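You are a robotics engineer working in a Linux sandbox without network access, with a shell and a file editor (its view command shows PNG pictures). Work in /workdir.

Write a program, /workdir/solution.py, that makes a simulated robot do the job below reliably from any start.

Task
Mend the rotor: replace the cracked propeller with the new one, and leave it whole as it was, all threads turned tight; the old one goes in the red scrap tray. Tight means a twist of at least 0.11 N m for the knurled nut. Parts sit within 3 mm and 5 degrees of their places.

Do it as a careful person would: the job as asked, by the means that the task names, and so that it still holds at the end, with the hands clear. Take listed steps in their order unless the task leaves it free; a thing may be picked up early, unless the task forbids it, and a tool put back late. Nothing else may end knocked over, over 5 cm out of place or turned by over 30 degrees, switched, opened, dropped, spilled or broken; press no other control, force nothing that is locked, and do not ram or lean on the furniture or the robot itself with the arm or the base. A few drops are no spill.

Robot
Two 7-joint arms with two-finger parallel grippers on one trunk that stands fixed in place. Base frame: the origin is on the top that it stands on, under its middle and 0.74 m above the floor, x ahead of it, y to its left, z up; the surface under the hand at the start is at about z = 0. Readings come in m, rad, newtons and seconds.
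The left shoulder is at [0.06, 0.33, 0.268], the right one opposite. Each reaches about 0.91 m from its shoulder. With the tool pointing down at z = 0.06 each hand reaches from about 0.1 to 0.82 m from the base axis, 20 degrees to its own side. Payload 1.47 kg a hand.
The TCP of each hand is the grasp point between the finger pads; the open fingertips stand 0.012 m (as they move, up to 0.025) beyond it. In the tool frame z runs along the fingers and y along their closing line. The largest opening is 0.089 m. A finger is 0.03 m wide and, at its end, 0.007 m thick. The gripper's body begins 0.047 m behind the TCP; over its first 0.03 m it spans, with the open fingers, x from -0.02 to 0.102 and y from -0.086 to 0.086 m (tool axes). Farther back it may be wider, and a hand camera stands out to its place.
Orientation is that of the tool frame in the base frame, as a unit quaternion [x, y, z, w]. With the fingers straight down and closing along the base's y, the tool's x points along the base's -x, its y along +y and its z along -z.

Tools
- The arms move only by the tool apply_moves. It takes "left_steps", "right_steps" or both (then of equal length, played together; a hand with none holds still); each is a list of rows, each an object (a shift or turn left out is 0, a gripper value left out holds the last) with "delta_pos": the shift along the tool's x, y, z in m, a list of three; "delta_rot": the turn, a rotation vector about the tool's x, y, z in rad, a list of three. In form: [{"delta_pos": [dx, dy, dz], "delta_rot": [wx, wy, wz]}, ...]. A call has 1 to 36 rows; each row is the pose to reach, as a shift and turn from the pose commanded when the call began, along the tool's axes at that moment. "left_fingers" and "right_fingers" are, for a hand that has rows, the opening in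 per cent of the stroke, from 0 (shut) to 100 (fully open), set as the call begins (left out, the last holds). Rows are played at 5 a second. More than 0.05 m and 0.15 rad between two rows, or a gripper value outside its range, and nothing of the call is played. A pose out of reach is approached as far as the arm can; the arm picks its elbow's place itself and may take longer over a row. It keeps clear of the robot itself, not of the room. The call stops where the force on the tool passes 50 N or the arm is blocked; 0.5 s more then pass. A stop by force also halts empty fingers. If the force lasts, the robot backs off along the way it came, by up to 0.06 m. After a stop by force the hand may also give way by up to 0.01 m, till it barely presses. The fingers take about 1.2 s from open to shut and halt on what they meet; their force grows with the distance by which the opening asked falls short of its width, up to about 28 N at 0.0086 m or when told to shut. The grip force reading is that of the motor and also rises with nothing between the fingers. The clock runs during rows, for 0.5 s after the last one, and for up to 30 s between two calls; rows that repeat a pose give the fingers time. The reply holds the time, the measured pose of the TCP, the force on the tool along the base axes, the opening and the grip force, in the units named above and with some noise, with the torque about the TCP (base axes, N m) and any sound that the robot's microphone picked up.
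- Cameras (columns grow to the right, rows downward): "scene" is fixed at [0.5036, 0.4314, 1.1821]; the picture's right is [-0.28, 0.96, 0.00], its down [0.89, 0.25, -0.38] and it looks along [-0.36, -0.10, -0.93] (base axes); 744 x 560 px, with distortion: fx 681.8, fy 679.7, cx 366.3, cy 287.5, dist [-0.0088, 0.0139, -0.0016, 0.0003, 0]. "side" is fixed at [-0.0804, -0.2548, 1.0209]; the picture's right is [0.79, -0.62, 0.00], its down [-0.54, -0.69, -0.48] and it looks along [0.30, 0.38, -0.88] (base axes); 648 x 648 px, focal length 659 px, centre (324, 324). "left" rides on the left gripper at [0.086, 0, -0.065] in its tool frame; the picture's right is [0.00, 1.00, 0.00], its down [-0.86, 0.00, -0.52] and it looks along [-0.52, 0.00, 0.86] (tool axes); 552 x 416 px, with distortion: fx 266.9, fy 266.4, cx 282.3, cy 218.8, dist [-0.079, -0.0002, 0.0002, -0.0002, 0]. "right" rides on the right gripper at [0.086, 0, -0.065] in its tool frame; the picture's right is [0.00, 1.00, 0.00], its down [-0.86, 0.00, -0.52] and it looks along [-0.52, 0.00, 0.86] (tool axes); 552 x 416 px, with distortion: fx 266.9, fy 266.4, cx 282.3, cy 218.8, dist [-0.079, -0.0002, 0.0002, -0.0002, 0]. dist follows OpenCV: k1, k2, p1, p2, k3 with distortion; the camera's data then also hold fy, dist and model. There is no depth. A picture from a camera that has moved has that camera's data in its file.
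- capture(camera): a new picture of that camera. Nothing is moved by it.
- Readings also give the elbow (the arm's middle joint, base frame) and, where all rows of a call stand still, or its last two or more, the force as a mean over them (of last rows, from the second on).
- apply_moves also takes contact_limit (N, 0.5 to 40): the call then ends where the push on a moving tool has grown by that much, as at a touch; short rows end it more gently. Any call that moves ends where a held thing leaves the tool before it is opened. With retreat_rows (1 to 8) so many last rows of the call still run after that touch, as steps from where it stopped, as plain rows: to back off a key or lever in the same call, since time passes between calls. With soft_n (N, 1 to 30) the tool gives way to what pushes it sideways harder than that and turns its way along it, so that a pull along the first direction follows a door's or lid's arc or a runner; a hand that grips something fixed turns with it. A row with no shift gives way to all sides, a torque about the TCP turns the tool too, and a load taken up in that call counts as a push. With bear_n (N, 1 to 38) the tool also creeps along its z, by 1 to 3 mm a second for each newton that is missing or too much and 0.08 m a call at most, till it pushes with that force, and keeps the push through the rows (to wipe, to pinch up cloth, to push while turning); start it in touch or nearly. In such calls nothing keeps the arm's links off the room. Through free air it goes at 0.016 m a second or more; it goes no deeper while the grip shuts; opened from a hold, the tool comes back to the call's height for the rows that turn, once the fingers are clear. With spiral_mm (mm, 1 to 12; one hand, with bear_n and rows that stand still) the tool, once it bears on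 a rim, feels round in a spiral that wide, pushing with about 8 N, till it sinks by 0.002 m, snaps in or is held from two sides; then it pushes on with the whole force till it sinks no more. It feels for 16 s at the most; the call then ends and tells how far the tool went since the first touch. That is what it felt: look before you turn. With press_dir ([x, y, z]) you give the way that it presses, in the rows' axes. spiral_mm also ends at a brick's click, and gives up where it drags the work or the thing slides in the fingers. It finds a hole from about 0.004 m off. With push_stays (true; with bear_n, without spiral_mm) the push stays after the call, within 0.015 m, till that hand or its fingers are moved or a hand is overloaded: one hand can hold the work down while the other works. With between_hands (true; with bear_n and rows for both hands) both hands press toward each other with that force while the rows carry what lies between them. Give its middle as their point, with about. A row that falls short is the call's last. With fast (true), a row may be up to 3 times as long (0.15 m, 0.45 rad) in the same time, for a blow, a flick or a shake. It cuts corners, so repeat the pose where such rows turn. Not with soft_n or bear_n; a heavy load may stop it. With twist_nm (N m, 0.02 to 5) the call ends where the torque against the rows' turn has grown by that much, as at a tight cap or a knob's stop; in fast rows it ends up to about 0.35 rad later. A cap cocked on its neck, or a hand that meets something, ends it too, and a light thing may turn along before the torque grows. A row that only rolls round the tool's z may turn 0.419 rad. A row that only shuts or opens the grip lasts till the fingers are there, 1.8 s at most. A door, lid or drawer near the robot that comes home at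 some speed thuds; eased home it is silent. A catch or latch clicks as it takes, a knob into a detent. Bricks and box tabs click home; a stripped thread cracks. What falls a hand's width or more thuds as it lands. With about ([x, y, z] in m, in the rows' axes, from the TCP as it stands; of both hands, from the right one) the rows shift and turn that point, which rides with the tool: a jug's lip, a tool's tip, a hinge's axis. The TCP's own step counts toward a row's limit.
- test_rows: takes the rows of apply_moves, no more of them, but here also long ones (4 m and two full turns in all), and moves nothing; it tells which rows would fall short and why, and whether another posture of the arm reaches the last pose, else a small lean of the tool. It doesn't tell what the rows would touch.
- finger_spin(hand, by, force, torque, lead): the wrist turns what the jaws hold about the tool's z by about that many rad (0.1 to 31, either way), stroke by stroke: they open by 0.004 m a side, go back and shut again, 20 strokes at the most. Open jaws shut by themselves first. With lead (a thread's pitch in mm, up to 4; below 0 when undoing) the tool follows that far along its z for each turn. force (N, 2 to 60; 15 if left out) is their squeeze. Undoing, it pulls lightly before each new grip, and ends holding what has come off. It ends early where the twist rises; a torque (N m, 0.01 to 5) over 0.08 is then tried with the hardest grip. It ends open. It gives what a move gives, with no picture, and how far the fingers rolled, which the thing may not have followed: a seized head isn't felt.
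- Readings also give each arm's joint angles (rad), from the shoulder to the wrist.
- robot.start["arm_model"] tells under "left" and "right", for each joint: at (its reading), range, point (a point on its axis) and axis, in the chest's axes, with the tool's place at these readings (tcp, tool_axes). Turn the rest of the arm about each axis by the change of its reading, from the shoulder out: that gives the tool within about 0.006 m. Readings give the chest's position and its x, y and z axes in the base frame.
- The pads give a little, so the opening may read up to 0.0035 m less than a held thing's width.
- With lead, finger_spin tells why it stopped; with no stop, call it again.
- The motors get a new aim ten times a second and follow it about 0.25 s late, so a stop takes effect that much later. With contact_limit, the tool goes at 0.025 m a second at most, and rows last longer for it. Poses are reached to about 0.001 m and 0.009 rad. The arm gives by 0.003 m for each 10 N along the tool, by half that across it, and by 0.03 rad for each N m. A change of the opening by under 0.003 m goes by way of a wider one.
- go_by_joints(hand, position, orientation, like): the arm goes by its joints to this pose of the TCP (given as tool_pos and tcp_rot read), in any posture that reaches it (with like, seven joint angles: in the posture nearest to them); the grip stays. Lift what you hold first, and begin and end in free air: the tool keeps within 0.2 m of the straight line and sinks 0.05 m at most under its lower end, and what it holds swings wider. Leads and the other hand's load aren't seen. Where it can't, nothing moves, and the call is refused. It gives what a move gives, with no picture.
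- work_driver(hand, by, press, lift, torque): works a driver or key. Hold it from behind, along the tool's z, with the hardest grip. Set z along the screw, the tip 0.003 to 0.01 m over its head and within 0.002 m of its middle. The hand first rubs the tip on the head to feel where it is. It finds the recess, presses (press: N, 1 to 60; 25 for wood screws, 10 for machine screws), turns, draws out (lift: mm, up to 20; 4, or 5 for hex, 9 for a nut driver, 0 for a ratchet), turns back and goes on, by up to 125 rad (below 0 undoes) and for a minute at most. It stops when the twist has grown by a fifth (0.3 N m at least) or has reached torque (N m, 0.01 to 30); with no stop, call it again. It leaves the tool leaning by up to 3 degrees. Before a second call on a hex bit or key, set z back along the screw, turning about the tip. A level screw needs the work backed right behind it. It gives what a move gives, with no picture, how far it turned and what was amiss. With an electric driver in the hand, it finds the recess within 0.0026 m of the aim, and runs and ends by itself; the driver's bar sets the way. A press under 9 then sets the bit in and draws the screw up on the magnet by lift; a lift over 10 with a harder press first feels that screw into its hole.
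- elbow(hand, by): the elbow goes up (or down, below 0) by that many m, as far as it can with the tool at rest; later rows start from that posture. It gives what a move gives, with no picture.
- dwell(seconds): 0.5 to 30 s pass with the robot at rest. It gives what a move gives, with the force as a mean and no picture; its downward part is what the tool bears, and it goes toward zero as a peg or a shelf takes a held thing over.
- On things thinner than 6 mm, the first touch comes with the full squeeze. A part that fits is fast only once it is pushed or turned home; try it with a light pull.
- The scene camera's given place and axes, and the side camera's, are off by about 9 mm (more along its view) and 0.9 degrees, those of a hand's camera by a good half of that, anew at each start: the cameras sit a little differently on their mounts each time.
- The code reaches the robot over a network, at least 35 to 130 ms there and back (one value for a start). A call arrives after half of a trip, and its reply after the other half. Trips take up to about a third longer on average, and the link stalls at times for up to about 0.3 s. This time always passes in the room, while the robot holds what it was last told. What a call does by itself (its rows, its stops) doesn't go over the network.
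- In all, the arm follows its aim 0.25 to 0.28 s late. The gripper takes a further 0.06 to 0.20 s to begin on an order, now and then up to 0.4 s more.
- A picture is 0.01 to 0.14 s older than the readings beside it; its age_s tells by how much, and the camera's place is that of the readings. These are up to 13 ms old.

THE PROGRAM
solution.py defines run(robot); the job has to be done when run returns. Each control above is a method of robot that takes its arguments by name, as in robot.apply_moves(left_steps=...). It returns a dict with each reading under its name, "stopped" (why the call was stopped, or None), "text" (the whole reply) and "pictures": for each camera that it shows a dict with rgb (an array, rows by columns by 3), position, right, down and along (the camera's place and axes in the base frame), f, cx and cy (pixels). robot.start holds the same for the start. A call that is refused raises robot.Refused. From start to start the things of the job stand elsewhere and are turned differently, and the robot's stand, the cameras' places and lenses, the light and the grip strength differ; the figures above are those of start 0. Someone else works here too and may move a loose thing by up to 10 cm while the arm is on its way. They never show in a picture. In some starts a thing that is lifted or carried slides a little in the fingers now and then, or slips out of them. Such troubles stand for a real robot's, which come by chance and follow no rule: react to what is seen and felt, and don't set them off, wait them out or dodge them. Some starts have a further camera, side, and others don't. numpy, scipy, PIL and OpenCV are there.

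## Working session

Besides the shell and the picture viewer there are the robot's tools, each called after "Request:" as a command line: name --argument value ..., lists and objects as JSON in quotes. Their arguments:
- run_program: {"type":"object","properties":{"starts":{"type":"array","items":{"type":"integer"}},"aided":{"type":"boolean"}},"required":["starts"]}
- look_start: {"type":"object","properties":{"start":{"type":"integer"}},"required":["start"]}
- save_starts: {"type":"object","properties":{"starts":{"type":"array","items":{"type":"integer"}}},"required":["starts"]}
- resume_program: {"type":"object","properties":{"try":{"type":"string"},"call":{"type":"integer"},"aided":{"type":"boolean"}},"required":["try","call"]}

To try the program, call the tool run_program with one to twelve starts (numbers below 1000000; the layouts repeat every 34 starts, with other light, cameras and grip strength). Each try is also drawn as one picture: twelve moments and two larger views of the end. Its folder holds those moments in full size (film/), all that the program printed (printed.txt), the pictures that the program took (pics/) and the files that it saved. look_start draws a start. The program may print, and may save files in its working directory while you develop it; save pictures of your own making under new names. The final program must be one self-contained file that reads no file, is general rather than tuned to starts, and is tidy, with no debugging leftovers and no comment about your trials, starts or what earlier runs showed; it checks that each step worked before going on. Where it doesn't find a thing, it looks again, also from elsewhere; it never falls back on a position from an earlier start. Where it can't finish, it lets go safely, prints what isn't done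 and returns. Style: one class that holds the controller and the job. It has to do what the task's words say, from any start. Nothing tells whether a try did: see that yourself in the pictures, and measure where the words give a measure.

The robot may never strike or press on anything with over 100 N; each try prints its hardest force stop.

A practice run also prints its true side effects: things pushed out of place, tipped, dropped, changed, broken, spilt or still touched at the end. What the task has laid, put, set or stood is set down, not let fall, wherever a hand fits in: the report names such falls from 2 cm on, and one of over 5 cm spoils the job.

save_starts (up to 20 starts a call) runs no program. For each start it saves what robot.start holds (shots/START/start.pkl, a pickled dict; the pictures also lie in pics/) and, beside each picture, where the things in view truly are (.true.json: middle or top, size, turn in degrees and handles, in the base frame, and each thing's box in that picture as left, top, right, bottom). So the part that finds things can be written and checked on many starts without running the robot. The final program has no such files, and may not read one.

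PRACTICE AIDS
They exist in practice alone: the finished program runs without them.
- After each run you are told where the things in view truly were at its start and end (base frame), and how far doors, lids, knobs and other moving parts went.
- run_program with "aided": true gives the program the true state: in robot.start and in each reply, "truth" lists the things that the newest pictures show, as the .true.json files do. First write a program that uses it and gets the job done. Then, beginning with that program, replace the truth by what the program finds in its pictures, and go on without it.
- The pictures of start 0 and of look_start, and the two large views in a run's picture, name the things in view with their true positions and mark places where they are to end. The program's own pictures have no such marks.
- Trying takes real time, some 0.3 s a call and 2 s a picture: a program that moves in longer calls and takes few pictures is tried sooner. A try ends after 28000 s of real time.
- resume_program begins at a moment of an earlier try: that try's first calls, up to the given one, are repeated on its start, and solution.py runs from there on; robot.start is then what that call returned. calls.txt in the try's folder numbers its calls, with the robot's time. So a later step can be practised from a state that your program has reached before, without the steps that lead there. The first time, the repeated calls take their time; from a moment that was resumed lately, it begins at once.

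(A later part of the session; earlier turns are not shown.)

```bash
cd /workdir; cat src/a_head.py src/b_vision.py
```

```text
"""Replace the cracked propeller of a rotor and lay the old one in the scrap tray.

A place is (x, y, yaw) in the base frame. The hands point straight down, and lean only to right
a fallen part, so a pose is (x, y, z, heading), the heading being the way from the TCP to the
hand's camera. The spinner covers two nuts, which hold the plate and the propeller on two studs.
"""
from contextlib import suppress
from itertools import permutations, product
from operator import itemgetter
from types import SimpleNamespace as Record

import cv2
import numpy as np
from scipy.optimize import least_squares
from scipy.spatial.transform import Rotation

# grip: TCP height over the part's underside; span: its width between the fingers;
# gape: the opening that goes round it; turn: heading less yaw (None for a round part);
# seat: height of its underside on the rotor; waist: height of its outline's middle;
# approaches: the headings, from the rotor's front, in which it may be gripped on the rotor.
PROPELLER = Record(length=0.34, width=0.028, height=0.013, colour='slim', waist=0.007,
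                   grip=0.0267, span=0.026, gape=0.044, turn=0.0, seat=0.042,
                   approaches=(np.pi / 2, -np.pi / 2))
PLATE = Record(length=0.064, width=0.024, height=0.008, colour='blue', waist=0.004,
               grip=0.0217, span=0.064, gape=0.08, turn=np.pi / 2, seat=0.055, approaches=(0.0,))
NUT = Record(length=0.022, width=0.022, height=0.019, colour='slim', waist=0.011,
             grip=0.033, span=0.022, gape=0.04, turn=None, seat=0.0635)
SPINNER = Record(length=0.074, width=0.074, height=0.055, colour='yellow', waist=0.016,
                 grip=0.066, span=0.024, gape=0.054, turn=None, seat=0.064, approaches=(0.09,))
BOWL = Record(grip=0.045, gape=0.089, turn=0.0)          # the spinner as it lies on its back
TRAY = Record(length=0.37, width=0.1, height=0.03, colour='red', waist=0.015,
              turn=0.0, floor=0.004, wall=0.004)
NEW, OLD, NUTS = 'new propeller', 'cracked propeller', ('first nut', 'second nut')
PARTS = {NEW: PROPELLER, OLD: PROPELLER, 'plate': PLATE, NUTS[0]: NUT, NUTS[1]: NUT,
         'spinner': SPINNER, 'tray': TRAY}

# To tip a part over: the hand's first lean, its height between the grips, the height of the
# part's middle, and where that is held in the hand's axes. The last lean is the same for all.
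TIPPING = {'spinner': (-0.55, 0.11, 0.04, (0.0, 0.0, 0.0)),
           **dict.fromkeys(NUTS, (-0.21, 0.06, NUT.waist, (-0.006, 0.0, 0.021)))}
FAR_LEAN = 1.05

STUD_OFFSET, STUD_TOP, PIN_TOP = 0.022, 0.0703, 0.0745
CABLE = (0.29, 0.036, 0.045)                             # length, width, height, across the blades
BASE_HEIGHT = 0.008                                      # of the plate that the motor stands on
ROTOR_SHAPE = ((0.12, 0.12, BASE_HEIGHT), (0.07, 0.07, 0.042), (0.34, 0.036, 0.056), (0.07, 0.05, 0.09))
NUT_GRIP = 0.102                                         # TCP height that clears the centre pin
NUT_GAPE = 0.0303                                        # opening that clears the other nut
THREAD = 6 * 2 * np.pi                                   # from a nut's first bite to its seat
TIGHT = (0.16, 0.16, 0.16, 0.145, 0.13)                  # N m to try; 0.11 is asked for
FLOORS = 0.015 * np.arange(6)                            # heights on which a fallen part may lie
SLIDE = 0.014                                            # how far a load can slide down unlost

MAST = np.zeros(2)                                       # where the trunk stands on the bench
ARM = 0.65                                               # from the shoulder to the wrist
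WRIST = 0.22                                             # from the wrist to the TCP
EYE_AHEAD, EYE_ABOVE = 0.086, 0.065                      # from the TCP to the hand's camera
STROKE = 0.089                                           # widest opening
FINGER = 0.03                                            # width of a finger
PAD_GIVE = 0.0008                                        # how much narrower a gripped part reads
LOW, HIGH, TALL = 0.17, 0.32, 0.27                       # travel heights; height of clutter
MEETING = (0.4, 0.0, 0.46)                               # where the hands pass a propeller
MAP_MIDDLE, MAP_REACH, MAP_CELL = np.array([0.3, 0.0]), 1.0, 0.005
PARKED = (0.5, -0.6, -1.6, 1.5, 0.0, 1.3, 0.0)           # joints: leaning away behind the bench
UPRIGHT = (0.9, -0.3, 0.0, 0.9, 0.0, 0.7, 0.0)           # joints: straight up over its own base
TRIES = 8


def unit(angle):
    return np.stack([np.cos(angle), np.sin(angle)], axis=-1)


def bearing(vector):
    return np.arctan2(vector[..., 1], vector[..., 0])


def wrap(angle, period=2 * np.pi):
    return (angle + period / 2) % period - period / 2


def distance(a, b):
    return np.linalg.norm(np.asarray(a)[..., :2] - np.asarray(b)[..., :2], axis=-1)


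def apart(a, b):
    """How far apart two poses are, a turn counting as a shift of the hand's rim."""
    return np.linalg.norm((a - b) * [1, 1, 1, 0.15], axis=-1)


def shifted(place, along, across=0.0):
    """The place moved along and across its own yaw."""
    return np.array([*(place[:2] + along * unit(place[2]) + across * unit(place[2] + np.pi / 2)),
                     place[2]])


def within(points, place, length, width):
    """Which points lie in the rectangle at the place."""
    offset = points - place[:2]
    return ((np.abs(offset @ unit(place[2])) <= length / 2)
            & (np.abs(offset @ unit(place[2] + np.pi / 2)) <= width / 2))


def grid(middle, reach, cell):
    """Points of a square grid, indexed by x and then by y."""
    steps = np.arange(-round(reach / cell), round(reach / cell) + 1) * cell
    return np.stack(np.meshgrid(middle[0] + steps, middle[1] + steps, indexing='ij'), axis=-1)


def disc(radius, cell):
    return (distance(grid((0, 0), radius, cell), (0, 0)) <= radius + cell / 4).astype(np.uint8)


def ring(radius, cell):
    return disc(radius, cell) & (distance(grid((0, 0), radius, cell), (0, 0)) > 0.87 * radius)


def on_map(layer, points):
    """The values of a map of the bench at points."""
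    cells = np.clip(np.rint((points - MAP_MIDDLE + MAP_REACH) / MAP_CELL).astype(int), 0, len(layer) - 1)
    return layer[cells[..., 0], cells[..., 1]]


def pointing_down(heading, lean=0.0):
    """The tool's axes; a lean raises the side on which the camera is."""
    return Rotation.from_euler('ZYX', [heading, -lean, np.pi]).as_matrix()


class RotorRepair:
    """Sees, moves one arm at a time and does the job."""

    def __init__(self, robot):
        self.robot = robot
        self.setbacks = (RuntimeError, robot.Refused)
        self.state = robot.start
        self.base = {hand: np.array(robot.start['arm_model'][hand]['point'][0][:2])
                     for hand in ('left', 'right')}
        self.aim = {hand: self.measured(hand) for hand in self.base}    # commanded TCP frames
        self.trust = dict.fromkeys(self.base, 10)        # how many readings each aim is worth
        self.mount = {}                                  # corrections of the hand cameras
        self.home = {}                                   # joints to come back to from a rest
        self.hand = 'right'                              # the hand at work
        self.lean = dict.fromkeys(self.base, 0.0)        # how far each is tipped from straight down
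        self.fitter = self.helper = None                 # the hand that mends, and the other
        self.inner = None                                # the arm that stands nearer the rotor
        self.rotor = None                                # its place; the yaw runs along the studs
        self.front = None                                # heading from the robot across the blades
        self.places = {}                                 # what lies on the bench, by name
        self.mounted = {OLD, 'plate', *NUTS, 'spinner'}  # what sits on the rotor
        self.astray = set()                              # what has fallen and may lie any way up
        self.misses = []                                 # grips that were tried on such a part
        self.rotor_grips = {}                            # the pose in which each part came off
        self.hub_offset = 0.0                            # how far off its middle a hub is gripped
        self.load = None                                 # name of what the hand holds
        self.lift = 0.0                                  # TCP height over the load's underside
        self.ahead = 0.0                                 # how far the load's middle is from the TCP
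        self.turned = dict.fromkeys(NUTS, 0.0)           # how far each nut has been screwed on
        self.stripes = []                                # how clearly each look showed the new one's top
        self.sounds = []
        self.cells = grid(MAP_MIDDLE, MAP_REACH, MAP_CELL)
        self.empty = {z: np.zeros(self.cells.shape[:2], bool) for z in (0.0, 0.06, 0.12)}

    # Pictures

    def look(self, camera=None):
        camera = camera or self.hand
        view = self.develop(camera, self.robot.capture(camera=camera)['pictures'][camera])
        self.chart(view)
        return view

    @staticmethod
    def develop(camera, picture):
        """Split a picture into colour layers, taking the blue bench as the reference colour."""
        red, green, blue = cv2.split(np.log(cv2.GaussianBlur(
            picture['rgb'].astype(np.float32), (0, 0), 0.7) + 6))
        cool, lime, light = blue - red, green - (red + blue) / 2, (red + green + blue) / 3
        samples = np.stack([cool, lime, light], axis=-1)[::3, ::3][light[::3, ::3] > np.log(50)]
        bench = [np.percentile(samples[:, 0], 88)]
        for _ in range(5):
            bench = np.median(samples[np.abs(samples[:, 0] - bench[0]) < 0.1], axis=0)
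        cool, lime, light = cool - bench[0], lime - bench[1], light - bench[2]
        layers = {'light': light,
                  'solid': np.clip(np.abs(cool) / 0.14 - 0.5, 0, 1),
                  'yellow': (cool < -1.1) & (lime > -0.2 * cool),
                  'red': (cool < -0.75) & (lime < 0.2 * cool),
                  'blue': cool > 0.4}
        coloured = np.uint8(layers['yellow'] | layers['red'] | layers['blue'])
        layers['grey'] = layers['solid'] * (1 - cv2.dilate(coloured, np.ones((3, 3))))
        ground = (np.abs(cool) < 0.12) & (np.abs(lime) < 0.06) & (light > -0.9) | layers['red']
        ground = cv2.morphologyEx(ground.astype(np.uint8), cv2.MORPH_OPEN, np.ones((3, 3)))
        _, patches, sizes, _ = cv2.connectedComponentsWithStats(ground)
        layers['ground'] = ground & (sizes[patches, cv2.CC_STAT_AREA] > 1500)
        return Record(camera=camera, position=np.array(picture['position']),
                      axes=np.array([picture['right'], picture['down'], picture['along']]),
                      focal=np.array([picture['f'], picture.get('fy', picture['f'])]),
                      centre=np.array([picture['cx'], picture['cy']]),
                      lens=picture.get('dist', np.zeros(5)),
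                      layers={name: layer.astype(np.float32) for name, layer in layers.items()})

    def project(self, view, points, z, mount=None):
        """Pixels of the points (x, y) at height z; what is out of sight lands off the picture."""
        mount = self.mount.get(view.camera, np.zeros(6)) if mount is None else mount
        points = np.concatenate([points, np.full_like(points[..., :1], z)], axis=-1)
        rays = ((points - view.position) @ view.axes.T - mount[:3]) \
            @ Rotation.from_rotvec(mount[3:]).as_matrix()
        x, y = np.moveaxis(rays[..., :2] / np.maximum(rays[..., 2:], 1e-3), -1, 0)
        k1, k2, p1, p2, k3 = view.lens
        square = x * x + y * y
        gain = 1 + square * (k1 + square * (k2 + square * k3))
        bent = np.stack([x * gain + 2 * p1 * x * y + p2 * (square + 2 * x * x),
                         y * gain + 2 * p2 * x * y + p1 * (square + 2 * y * y)], axis=-1)
        return np.where(square[..., None] < 2.6, bent * view.focal + view.centre, -99)

    def from_above(self, view, layer, points, z, unseen=0.0):
        """A layer as it looks on a grid of points at height z."""
        pixels = self.project(view, points, z).astype(np.float32)
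        return cv2.remap(view.layers[layer], pixels, None, cv2.INTER_LINEAR, borderValue=unseen)

    def agreed(self, views, layer, points, z):
        """A layer as the views agree on it: solid where all show that, a colour as many do."""
        seen = np.array([self.from_above(view, layer, points, z, np.nan) for view in views])
        if layer == 'solid':
            return np.nan_to_num(seen, nan=1.0).min(axis=0)
        return np.nansum(seen, axis=0) / np.isfinite(seen).sum(axis=0, dtype=np.float32).clip(1)

    def spot(self, views, name, middle, reach, floor=0.0):
        """A score of up to 1 for the likeliest place of a thing on that floor, and that place."""
        part = PARTS[name]
        if part is NUT:
            return self.spot_nut(views, name, middle, reach)
        cell = min(part.width / 6, 0.005)
        points = grid(middle, reach + part.length / 2 + 0.03, cell)
        solid, yellow, red, blue = (self.agreed(views, layer, points, floor + part.waist)
                                    for layer in ('solid', 'yellow', 'red', 'blue'))
        if name in self.astray:                          # it may lie in the tray or against other things
            solid *= 1 - red
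        slim = cv2.morphologyEx(solid, cv2.MORPH_TOPHAT, disc(0.025, cell)) * (1 - yellow) * (1 - blue)
        if name in self.astray:
            solid *= 1 - 0.8 * self.near_known(points, name)
        for other in ({OLD, NEW} & set(self.places)) - self.mounted - {name}:
            slim[within(points, self.places[other], PROPELLER.length, 0.06)] = 0
        layers = cv2.merge([{'slim': slim, 'yellow': yellow, 'red': red, 'blue': blue}[part.colour],
                            red if part is TRAY else solid, red])
        boxes = [(round((part.width + more) / cell) | 1, round((part.length + more) / cell) | 1)
                 for more in (-0.3 * part.width, 0.016, 0.044)]
        areas, half = np.prod(boxes, axis=1), len(points) // 2
        best = (0.0, None)
        for yaw in [0.0] if part.turn is None else np.arange(0, np.pi, 0.017 / part.length):
            turn = cv2.getRotationMatrix2D((half, half), -np.degrees(yaw), 1)
            turned = cv2.warpAffine(layers, turn, points.shape[:2])
            body, gap, rim = (cv2.boxFilter(turned, -1, box, normalize=False) for box in boxes)
            score = body[..., 0] / areas[0] - 0.7 * (rim - gap)[..., 1] / (areas[2] - areas[1])
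            score *= distance(points, middle) < reach
            if name == NEW:                              # the cracked one has red bands
                score *= body[..., 2] < 0.05 * areas[0]
            peak = np.unravel_index(np.argmax(score), score.shape)
            if score[peak] > best[0]:
                place = shifted(np.array([*middle[:2], yaw]), *(cell * (np.array(peak) - half)))
                best = (float(score[peak]), place)
        return best

    def spot_nut(self, views, name, middle, reach):
        """A nut is a small grey blob that two views or more show and that no view rules out."""
        cell = 0.002
        points = grid(middle, reach + 0.03, cell)
        bars = [np.uint8(within(grid((0, 0), 0.04, cell), np.array([0, 0, yaw]), 0.08, 0.01))
                for yaw in np.arange(12) * np.pi / 12]
        small, solid, rim = 0, 1, ring(0.024, cell)
        for view in views:
            grey = self.from_above(view, 'grey', points, NUT.waist, 1.0)
            shown = self.from_above(view, 'solid', points, NUT.waist, 1.0)
            small += np.min([cv2.morphologyEx(grey, cv2.MORPH_TOPHAT, bar) for bar in bars], axis=0)
            solid = np.minimum(solid, shown * (1 - self.from_above(view, 'red', points, NUT.waist)))
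        score = cv2.blur(solid * np.minimum(small / 2, 1), (7, 7))
        score -= 0.4 * cv2.filter2D(solid, -1, rim / rim.sum())
        score *= 1 - 0.4 * self.near_known(points, *set(self.places) - {'tray'})
        score[(distance(points, middle) > reach) | (on_map(self.heights(), points) > TALL)] = 0
        for other in ({OLD, NEW, *NUTS} & set(self.places)) - self.mounted - {name}:
            covered = within(points, self.places[other], PARTS[other].length + 0.012, 0.036)
            score[covered] *= 0.0 if other in NUTS else 0.5
        for miss in self.misses:
            score[distance(points, miss) < 0.02] *= 0.9
        peak = np.unravel_index(np.argmax(score), score.shape)
        return float(score[peak]), np.array([*points[peak], self.front])

    def hollow_side(self, views, place):
        """The way that the spinner's open side faces, or None if that is down: from there it looks widest."""
        if len(views) < 3:
            return None
        points, dent = grid(place, 0.07, 0.002), disc(0.008, 0.002)
        shapes = (self.from_above(view, 'yellow', points, 0.035) for view in views)
        areas = np.array([cv2.morphologyEx(shape, cv2.MORPH_CLOSE, dent).sum() for shape in shapes])
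        eyes = np.array([view.position[:2] for view in views])
        growth = np.linalg.lstsq(eyes - eyes.mean(axis=0), np.log(areas / areas.mean() + 0.01), rcond=None)[0]
        return unit(bearing(growth)) if np.linalg.norm(growth) > 0.65 else None

    def stripe(self, view, place):
        """How much lighter than its blade a propeller's far tip is; only the upper face has stripes."""
        way = -np.sign((view.position - place)[:2] @ unit(place[2]))
        points = np.array([[shifted(place, way * along, across)[:2] for across in 0.001 * np.arange(-4, 5)]
                           for along in np.linspace(0.1, 0.18, 81)])
        light, solid = (self.from_above(view, layer, points, PROPELLER.waist) for layer in ('light', 'solid'))
        return ((light - np.median(light[:30])) * (solid > 0.8))[35:].max()

    def near_known(self, points, *without):
        """Which points lie on or just beside a known thing other than those."""
        return on_map(cv2.dilate(np.float32(self.heights(*without) > 0), disc(MAP_CELL, MAP_CELL)), points)

    def outline(self, view, part, guess, floor):
        """The exact place of a coloured part near the guess, if all of it shows."""
        cell = min(part.length / 160, 0.001)
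        points = grid(guess, part.length / 2 + 0.04, cell)
        mask = self.from_above(view, part.colour, points, floor + part.waist) > 0.5
        mask = (mask & within(points, guess, part.length + 0.07, part.width + 0.05)).astype(np.uint8)
        cv2.fillPoly(mask, cv2.findContours(mask, cv2.RETR_EXTERNAL, cv2.CHAIN_APPROX_SIMPLE)[0], 1)
        mask = cv2.morphologyEx(mask, cv2.MORPH_OPEN, disc(0.022 if part is SPINNER else 0.003, cell))
        if part is TRAY:                                 # its ends alone: a load hides the middle
            mask[within(points, guess, part.length / 2, 1)] = 0
        if not mask.any():
            return None
        inside = points[mask > 0]
        middle, sides, angle = cv2.minAreaRect((inside - guess[:2]).astype(np.float32))
        if not (0.9 * part.length < max(sides) < 1.1 * part.length + 0.025
                and 0.8 * part.width < min(sides) < 1.1 * part.width + 0.03):
            return None
        if part.turn is None:
            return np.array([*inside.mean(axis=0), guess[2]])
        yaw = np.radians(angle) + (sides[0] < sides[1]) * np.pi / 2
        return np.array([*(guess[:2] + middle), guess[2] + wrap(yaw - guess[2], np.pi)])

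    def holes(self, view, middle, reach, z):
        """Small dark holes in a face at height z, as (depth of shade, point), darkest first."""
        cell = 0.0004
        points = grid(middle, reach + 0.01, cell)
        light = cv2.GaussianBlur(self.from_above(view, 'light', points, z), (0, 0), 0.0008 / cell)
        shade = (cv2.erode(light, ring(0.008, cell)) - light) * (distance(points, middle) < reach + 0.004)
        found = []
        while shade.max() > 0.15 and len(found) < 12:
            peak = np.unravel_index(np.argmax(shade), shade.shape)
            near = distance(points, points[peak]) < 0.007
            found.append((float(shade[peak]), points[near & (shade > 0.4 * shade[peak])].mean(axis=0)))
            shade[near] = 0
        return found

    def hole_pair(self, view, guess, z, slack):
        """The two holes a stud spacing apart that lie near the guess, in order along its yaw."""
        best, holes = (0.0, None), self.holes(view, guess, STUD_OFFSET + slack, z)
        for (shade, first), (other, second) in permutations(holes, 2):
            score = min(shade, other) * (1 - ((distance(first, second) - 2 * STUD_OFFSET) / 0.007) ** 2)
            if score > best[0] and abs(wrap(bearing(second - first) - guess[2])) < 0.25:
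                best = (score, np.array([first, second]))
        return best[1]

    def measure(self, view, name, guess, floor=0.0, slack=0.02):
        """The exact place of a part whose underside is at that floor, or None."""
        part = PARTS[name]
        if part is PROPELLER:
            pair = self.hole_pair(view, guess, floor + part.height, slack)
            if pair is None:
                return None
            return np.array([*pair.mean(axis=0), guess[2] + wrap(bearing(pair[1] - pair[0]) - guess[2])])
        if part is NUT:
            holes = self.holes(view, guess, slack, floor + part.height)
            return np.array([*holes[0][1], guess[2]]) if holes else None
        return self.outline(view, part, guess, floor)

    def spot_rotor(self, view):
        """The rotor by its yellow spinner and the red bands on the cracked blades, and a score."""
        z = SPINNER.seat + SPINNER.waist
        dome, cell = disc(SPINNER.length / 2 - 0.003, MAP_CELL), 0.002
        yellow = self.from_above(view, 'yellow', self.cells, z)
        score = cv2.filter2D(yellow, -1, dome / dome.sum()) - cv2.blur(yellow, (41, 41))
        peak = np.unravel_index(np.argmax(score), score.shape)
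        points = grid(self.cells[peak], 0.09, cell)
        bands = points[(self.from_above(view, 'red', points, PROPELLER.seat + 0.008) > 0.5)
                       & (distance(points, self.cells[peak]) < 0.085)]
        if len(bands) < 20:
            return 0.0, None
        spread = np.exp(2j * bearing(bands - self.cells[peak])).mean()
        return float(score[peak]), np.array([*self.cells[peak], np.angle(spread) / 2])

    def calibrate(self, find, guess, z, offsets, heights, noise):
        """Fit the hand camera's mount and a thing's place to its marks as seen from several poses.

        The marks lie at height z, at the offsets along the thing's yaw; find(view) gives them.
        """
        heading, sightings = self.pose()[3], []
        for height, turn in zip(heights, (-0.9, 0.9, 0.0, -1.0, 1.0)):
            poses = [np.array([*guess[:2], height, heading + turn * share]) for share in (1, 0.6, 0.3)]
            pose = next((pose for pose in poses if self.clearance(pose) > 0 and self.possible([pose])), None)
            if pose is not None:
                self.move(pose, hold=2)
                view = self.look()
                marks = find(view)
                if marks is not None:
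                    sightings.append((view, self.project(view, marks, z)))

        def misses(values):
            marks = np.array([shifted(values[6:], offset)[:2] for offset in offsets])
            return np.ravel([(self.project(view, marks, z, values[:6]) - seen) / noise
                             for view, seen in sightings])

        while len(sightings) > 2:
            fit = least_squares(lambda values: np.concatenate(
                [misses(values), values[:3] / 0.004, values[3:6] / 0.008, values[8:] - guess[2]]),
                np.concatenate([np.zeros(6), guess]), x_scale=0.01).x
            worst = np.abs(misses(fit)).reshape(len(sightings), -1).max(axis=1)
            if worst.max() < 6:
                self.mount[self.hand] = fit[:6]
                return fit[6:]
            del sightings[np.argmax(worst)]
        raise RuntimeError('too few clear views to check the hand camera by')
```

```bash
cd /workdir; cat src/c_motion.py
```

```text
    # Room on the bench

    def chart(self, view):
        """Note as empty the space through which the view shows the bench or the tray."""
        for z, empty in self.empty.items():
            empty |= self.from_above(view, 'ground', self.cells, z) > 0.5

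    def heights(self, *without):
        """A map of the heights of all things but those; space never seen empty counts as tall."""
        unknown = ~np.all(list(self.empty.values()), axis=0)
        clutter = cv2.morphologyEx(unknown.astype(np.uint8), cv2.MORPH_OPEN, disc(0.03, MAP_CELL))
        heights = TALL * clutter * (self.cells[..., 0] > 0.16) * (distance(self.cells, self.rotor) > 0.12)
        boxes = [(self.rotor, *box) for box in ROTOR_SHAPE] + [(self.cable(), *CABLE)]
        if 'spinner' in self.mounted:
            boxes.append((self.rotor, SPINNER.length, SPINNER.width, SPINNER.seat + SPINNER.height))
        boxes += [(place, PARTS[name].length, PARTS[name].width, PARTS[name].height)
                  for name, place in self.places.items() if name not in without]
        if NEW in self.places and NEW not in without:
            way_out = self.drawn_out(self.places[NEW])
            boxes.append((way_out, PROPELLER.length, PROPELLER.width, PROPELLER.height))
        for place, length, width, height in boxes:
            heights = np.maximum(heights, height * within(self.cells, place, length, width))
        for column in (MAST, *self.base.values()):
            heights[distance(self.cells, column) < 0.055] = 1.0
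        return heights

    def cable(self):
        return self.rotor + [0, 0, np.pi / 2]

    def drawn_out(self, place):
        """A propeller's place, moved lengthwise till it no longer lies under the rotor's cable."""
        blades = np.linspace(-0.5, 0.5, 35)[:, None] * PROPELLER.length * unit(place[2])
        for step in sorted(range(-20, 21), key=abs):
            moved = shifted(place, 0.01 * step)
            if not within(moved[:2] + blades, self.cable(), CABLE[0] + 0.03, CABLE[1] + 0.02).any():
                return moved
        return place

    @staticmethod
    def room(taken, poses, discs):
        """The least distance from discs (x, y, radius in the hand's axes) to the taken cells."""
        free = cv2.distanceTransform((~taken).astype(np.uint8), cv2.DIST_L2, 5) * MAP_CELL
        ahead, aside = unit(poses[..., 3]), unit(poses[..., 3] + np.pi / 2)
        return np.min([on_map(free, poses[..., :2] + x * ahead + np.expand_dims(y, -1) * aside) - radius
                       for x, y, radius in discs], axis=0)

    @staticmethod
    def footprint(part):
        """Discs that cover a gripped part."""
        reach = (part.length - part.width) / 2
        return [(*(along * unit(part.turn or 0.0)), part.width / 2 + 0.002)
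                for along in np.linspace(-reach, reach, 1 + int(reach / 0.01))]

    def clearance(self, poses, name=None, gapes=None):
        """The free distance round the hand at poses of one height: with a part in it, or open round that."""
        name = name or self.load
        part, heights, z = PARTS.get(name), self.heights(name), poses[..., 2].min()
        side = (gapes if gapes is not None else part.gape if part else self.opening()) / 2
        levels = [(-0.025, [(0, side + 0.004, 0.016), (0, -side - 0.004, 0.016)]),
                  (0.005, [(0, side + 0.015, 0.018), (0, -side - 0.015, 0.018)]),
                  (0.047, [(0, 0, 0.045), (0, 0.058, 0.028), (0, -0.058, 0.028), (0.085, 0, 0.028)])]
        if part and gapes is None:
            levels.append((-part.grip, self.footprint(part)))
        return np.min([self.room(heights > max(z + bottom - 0.006, 0), poses, discs)
                       for bottom, discs in levels], axis=0)

    def reach_margin(self, hand, points, z=LOW):
        """How far points lie inside the hand's working ring and clear of the robot's columns.

        The arm farther from the rotor stands by the end of the bench, where a wall may be.
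        It works stretched out, so that its elbow never swings back behind its shoulder.
        """
        base = self.base[hand]
        arm = np.asarray(points)[..., :2] - base
        reach = np.linalg.norm(arm, axis=-1)
        least = 0.2 if hand == self.inner else 0.35 + 0.3 * np.clip(z - LOW, 0, HIGH - LOW)
        margins = [reach - least, 0.065 + np.sqrt(ARM ** 2 - z ** 2) - reach]
        for column in (MAST, *(self.base[other] for other in self.base if other != hand)):
            share = np.clip(arm @ (column - base) / (reach ** 2 + 1e-9), 0, 1)
            margins.append(distance(base + share[..., None] * arm, column) - 0.11)
        return np.min(margins, axis=0)

    def access(self, hand, points):
        """The reach margin down at the bench, where the forearm has to clear tall things too."""
        inward = bearing(self.base[hand] - points[..., :2])
        poses = np.stack([points[..., 0], points[..., 1], np.zeros_like(inward), inward], axis=-1)
        return np.minimum(self.reach_margin(hand, points),
                          self.room(self.heights() == TALL, poses, [(0.09, 0, 0.045), (0.16, 0, 0.045)]))

    def free_places(self, name, hands):
        """Places where a part can be set down and picked up again by the hands, best first."""
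        part = PARTS[name]
        points = self.cells[::4, ::4].reshape(-1, 2)
        points = points[np.all([self.access(hand, points) > 0.025 for hand in hands], axis=0)
                        & (distance(points, self.rotor) < 0.55)]
        headings = self.front + np.arange(24) * np.pi / 12
        poses = np.array([[(*point, part.grip, heading) for heading in headings] for point in points])
        taken = (self.heights(name) > 0) | ~self.empty[0.0]
        gap = np.minimum(self.room(taken, poses, self.footprint(part)) - 0.02, self.clearance(poses, name))
        score = np.full(gap.shape, 0.028)
        for hand in hands:
            roll = wrap(poses[..., 3] - bearing(poses[..., :2] - self.base[hand]))
            usable = np.where(np.abs(roll) < 2.5, gap, -1)
            if part.turn is not None:
                usable = np.maximum(usable, np.roll(usable, 12, axis=1))
            score = np.minimum(score, usable)
        score = np.where(score > 0, 20 * score - distance(poses, self.rotor) - 0.1 * (poses[..., 0] < 0.15)
                         - 0.02 * np.abs(wrap(headings - self.front)), -np.inf)
        places = []
        while len(places) < 5 and np.isfinite(score.max()):
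            pose = poses[np.unravel_index(np.argmax(score), score.shape)]
            places.append(self.place_at(pose, name))
            score[distance(poses, pose) < 0.035] = -np.inf
        if not places:
            raise RuntimeError(f'there is no room on the bench for the {name}')
        return places

    def room_to_turn(self, poses, name):
        """The hand's clearance in a quarter turn to the left, and in one to the right."""
        return np.min([[self.clearance(poses + [0, 0, 0, side * turn], name) for side in (1, -1)]
                       for turn in (0, 0.8, 1.6)], axis=0)

    def tipping_poses(self, name):
        """Poses on the open bench at which the hand can turn and can lie far back, best first."""
        points, base = self.cells[::4, ::4].reshape(-1, 2), self.base[self.hand]
        points = points[self.access(self.hand, points) > 0.03]
        poses = np.array([(*point, NUT.grip, bearing(point - base) + turn)
                          for point, turn in product(points, np.linspace(-1.2, 1.2, 7))])
        wrists = poses[:, :2] - WRIST * unit(poses[:, 3])
        poses = poses[(distance(wrists, base) > 0.31) & (self.reach_margin(self.hand, wrists) > -0.04)]
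        heights = self.heights(name)
        lying = poses + np.pad(0.015 * unit(poses[:, 3]), ((0, 0), (0, 2)))
        discs = [(0, 0, 0.06), (0.09, 0, 0.04)] if name == 'spinner' else [(0, 0, 0.035)]
        gap = np.min([self.room((heights > 0) | ~self.empty[0.0], lying, discs),
                      self.room(heights > 0.02, poses, [(-0.06, 0, 0.075)]),
                      self.room(heights > 0.06, poses, [(-0.15, 0, 0.055), (-WRIST, 0, 0.04)]),
                      self.room_to_turn(lying, name).max(axis=0)], axis=0)
        order = np.argsort(distance(poses, self.rotor) - 20 * np.minimum(gap, 0.035))
        return poses[order[gap[order] > 0][:5]]

    # The working arm

    def measured(self, hand):
        return (np.array(self.state[f'{hand}_tool_pos']),
                Rotation.from_quat(self.state[f'{hand}_tcp_rot']).as_matrix())

    def tcp(self):
        return np.array(self.state[f'{self.hand}_tool_pos'])

    def opening(self):
        return self.state[f'{self.hand}_opening']

    def pose_at(self, point, z, heading):
        """A pose whose heading is unwound to within the wrist's range."""
        azimuth = bearing(np.asarray(point)[:2] - self.base[self.hand])
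        return np.array([*point[:2], z, azimuth + wrap(heading - azimuth)])

    def pose(self, z=None, heading=None):
        """The commanded pose, or that pose at another height or heading."""
        position, axes = self.aim[self.hand]
        roll = self.state[f'{self.hand}_joint angles'][6] * (1 if self.hand == 'left' else -1)
        rough = bearing(position[:2] - self.base[self.hand]) + roll
        if heading is None:
            heading = rough + wrap(bearing(axes[:, 1]) + np.pi / 2 - rough)
        return np.array([*position[:2], position[2] if z is None else z, heading])

    def frame(self, pose):
        return pose[:3].copy(), pointing_down(pose[3], self.lean[self.hand])

    def rows(self, poses):
        origin, axes = self.aim[self.hand]
        return [{'delta_pos': (axes.T @ (position - origin)).tolist(),
                 'delta_rot': Rotation.from_matrix(axes.T @ turned).as_rotvec().tolist()}
                for position, turned in map(self.frame, poses)]

    @staticmethod
    def line(start, end, step, turn):
        """Evenly spaced poses after the start, up to the end."""
        count = np.ceil(max(1, np.linalg.norm(end[:3] - start[:3]) / step, abs(end[3] - start[3]) / turn))
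        return list(np.linspace(start, end, int(count) + 1)[1:])

    def possible(self, corners):
        """Whether the arm can pass through the poses one after the other."""
        start = self.pose()
        roll = corners[-1][3] - bearing(corners[-1][:2] - self.base[self.hand])
        if abs(roll) > 2.9 or abs(corners[-1][3] - start[3]) > 2 * np.pi:
            return False
        poses = [pose for leg in zip([start, *corners], corners) for pose in self.line(*leg, 0.3, 1.2)]
        rows = [{**row, 'delta_rot': [0, 0, float(start[3] - pose[3])]}
                for row, pose in zip(self.rows(poses), poses)]
        return 'every row is in reach' in self.robot.test_rows(**{f'{self.hand}_steps': rows})['text']

    def play(self, poses, opening=None, **options):
        """Play poses as one call; tell whether it ran to its end. Raises if the load is lost."""
        hand, start = self.hand, self.pose()
        if opening is not None:
            options[f'{hand}_fingers'] = min(100.0, 100 * opening / STROKE)
        self.state = self.robot.apply_moves(**{f'{hand}_steps': self.rows(poses)}, **options)
        text = self.state['text']
        self.sounds += [line for line in text.splitlines() if line.startswith('heard')]
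        ended = not self.state['stopped'] and 'out of reach' not in text
        if 'bear_n' in options or not (ended or "on the row's line" in text):
            self.aim[hand] = self.measured(hand)
            self.trust[hand] = 10 if 'now the measured one' in text else 0
        else:
            path = np.linspace(start, poses[-1], 1000)
            pose = poses[-1] if ended else path[np.argmin(np.linalg.norm(path[:, :3] - self.tcp(), axis=1))]
            self.aim[hand] = self.frame(pose)
        if self.load and ('left the tool' in text or not self.holds(self.load)):
            name, self.load = self.load, None
            if name not in self.mounted:
                self.places[name] = self.place_at(self.pose(), name)
            self.lose(name, 'slipped out of the fingers')
        return ended

    def holds(self, name):
        """Whether the shut fingers stand as far apart as a part is wide."""
        if name in self.astray:
            return self.opening() > 0.005
        excess = self.opening() - PARTS[name].span + PAD_GIVE
        return excess > -0.006 if self.load else abs(excess) < 0.004

    def lose(self, name, what):
        """Give up the present try, and have a loose part looked for afresh."""
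        if name not in self.mounted:
            self.astray.add(name)
        raise RuntimeError(f'the {name} {what}')

    @staticmethod
    def place_at(pose, name):
        """The place of a part that is held at a pose."""
        return np.array([*pose[:2], pose[3] - (PARTS[name].turn or 0.0)])

    def move(self, pose, hold=0, **options):
        """Go straight to a pose through free air.

        Readings scatter round the commanded pose, which no reply tells, so after a touch
        it is estimated anew as their running mean.
        """
        poses = self.line(self.pose(), pose, 0.03 if self.load else 0.04, 0.14) + [pose] * hold
        for first in range(0, len(poses), 20):
            if not self.play(poses[first:first + 20], **options):
                raise RuntimeError('the arm was stopped on its way')
        hand = self.hand
        if hold or self.trust[hand] == 0:
            self.trust[hand] = min(self.trust[hand] + 1, 10)
            share = 1 / self.trust[hand]
            (position, axes), (seen, seen_axes) = self.aim[hand], self.measured(hand)
            tilt = Rotation.from_matrix(axes.T @ seen_axes).as_rotvec()
            self.aim[hand] = (position + share * (seen - position),
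                              axes @ Rotation.from_rotvec(share * tilt).as_matrix())

    def roll(self, pose, wait=0, **options):
        """Turn quickly about the hand's own axis to a pose; tell whether it got there."""
        start = self.pose()
        return self.play([start] * (1 + wait) + self.line(start, pose, 0.01, 0.39), **options)

    def fingers(self, opening):
        self.play([self.pose()] * 5, opening)

    def tip(self, lean):
        """Lean the hand about the line on which its fingers shut; moves then keep that lean."""
        first = self.lean[self.hand]
        for self.lean[self.hand] in np.linspace(first, lean, 1 + int(np.ceil(abs(lean - first) / 0.13)))[1:]:
            self.move(self.pose())

    def feel(self, z, force):
        """Go slowly straight up or down to a height; tell whether a touch ended that."""
        return not self.play(self.line(self.pose(), self.pose(z), 0.0015, 1)[:36], contact_limit=force)

    def rise(self, z=LOW):
        """Go straight up; where the other arm is in the way, turn to the front and draw back."""
        if self.pose()[2] > z - 0.002:
            return
        at_rotor = self.rotor is not None and distance(self.pose(), self.rotor) < 0.05
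        if at_rotor and not self.possible([self.pose(z)]):
            self.move(self.pose(heading=self.front))
        try:
            self.move(self.pose(z))
        except RuntimeError:
            if 'would meet' not in self.state['text']:
                raise
            self.move(self.pose(z) + [*(0.04 * unit(bearing(self.base[self.hand] - self.pose()[:2]))), 0, 0])

    def routes(self, goal):
        """A few ways to a pose, as lists of corner poses, the shortest and freest first."""
        start = self.pose()
        vias = self.cells[::12, ::12].reshape(-1, 2)
        vias = vias[self.reach_margin(self.hand, vias) > 0]
        vias = [(start[:2] + goal[:2]) / 2, start[:2], goal[:2], *vias]
        first, last = start[3], goal[3]
        turns = ((first + last) / 2,) * 2, (first, first), (last, last), (first, last)
        ranked = []
        for out, back in product({start[2], max(start[2], HIGH)}, {goal[2], max(goal[2], HIGH)}):
            corners = np.array([[(*start[:2], out, first), (*via, out, arrive), (*via, back, leave),
                                 (*goal[:2], back, last)] for via, (arrive, leave) in product(vias, turns)])
            costs = np.full(len(corners), 3.0 * (out - start[2] + back - goal[2]))
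            for leg in range(3):
                poses = np.linspace(corners[:, leg], corners[:, leg + 1], 15, axis=1)
                roll = np.abs(poses[..., 3] - bearing(poses[..., :2] - self.base[self.hand]))
                lack = (np.maximum(0.035 - self.clearance(poses), 0) + np.maximum(roll - 2.85, 0)
                        + np.maximum(-self.reach_margin(self.hand, poses, poses[..., 2]), 0))
                costs += apart(poses[:, 0], poses[:, -1]) * (1 + ((lack / 0.005) ** 2).mean(axis=1))
            for _ in range(2):
                best = np.argmin(costs)
                ranked.append((costs[best], list(corners[best])))
                costs[distance(corners[:, 1], corners[best, 1]) < 0.05] = np.inf
        return [corners for _, corners in sorted(ranked, key=itemgetter(0))]

    def approach(self, poses):
        """Travel to just over the first of the poses that the arm can take, and give that pose."""
        self.rise()
        self.tip(0.0)
        for pose in poses:
            over = np.array([*pose[:2], max(pose[2], LOW), pose[3]])
            for corners in [[]] if apart(over, self.pose()) < 0.03 else self.routes(over):
                if self.possible([*corners, over, pose]):
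                    self.follow([*corners, over])
                    return pose
        raise RuntimeError(f'the {self.hand} arm cannot get to where it is needed')

    def follow(self, corners):
        """Go through corner poses in stages, with the elbow kept up."""
        for corner, after in zip(corners, [*corners[1:], None]):
            here = self.pose()
            if after is None or apart(here, corner) + apart(corner, after) - apart(here, after) > 1e-4:
                stages = self.line(here, corner, 0.2, 1.0)
                for stage in stages:
                    if distance(stage, self.base[self.hand]) < 0.58:
                        self.raise_elbow()
                    self.move(stage, hold=2 * (after is None and stage is stages[-1]))

    def raise_elbow(self):
        """Turns of the hand swing the elbow out sideways, and folding the arm then swings it wider."""
        base = self.base[self.hand]
        aside = unit(bearing(self.tcp()[:2] - base) + np.pi / 2)
        if abs((self.state[f'{self.hand}_elbow'][:2] - base) @ aside) > 0.04:
            self.state = self.robot.elbow(hand=self.hand, by=0.2)

    def go_by_joints(self, joints):
        model = self.robot.start['arm_model'][self.hand]
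        turn, shift = np.eye(3), np.zeros(3)
        for angle, zero, point, axis in zip(joints, model['at'], model['point'], model['axis']):
            pivot, step = turn @ point + shift, Rotation.from_rotvec(turn @ axis * (angle - zero)).as_matrix()
            turn, shift = step @ turn, step @ (shift - pivot) + pivot
        chest = np.array(self.robot.start['chest axes']).T
        position = chest @ (turn @ model['tcp'] + shift) + self.robot.start['chest position']
        axes = chest @ turn @ np.array(model['tool_axes']).T
        self.state = self.robot.go_by_joints(
            hand=self.hand, position=position.tolist(), like=list(joints),
            orientation=Rotation.from_matrix(axes).as_quat().tolist())
        if self.state['stopped']:
            self.aim[self.hand] = self.measured(self.hand)
            raise RuntimeError(f'the {self.hand} arm was stopped on its way')
        self.aim[self.hand] = (position, axes)

    def rest(self):
        """Put the working arm out of the other's way."""
        hand = self.hand
        if hand == self.fitter:
            azimuth = 0.25 if hand == 'right' else -0.25
            point = self.base[hand] + 0.48 * unit(azimuth)
            self.approach([self.pose_at(point, 0.4, azimuth + turn) for turn in (0, 1.5, -1.5)])
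        else:
            pose, joints = self.home[hand]
            self.approach([pose])
            self.go_by_joints(PARKED if hand == self.inner else UPRIGHT)

    def use(self, hand):
        if hand != self.hand:
            self.rest()
            self.hand = hand
            if hand == self.helper:
                self.go_by_joints(self.home[hand][1])
```

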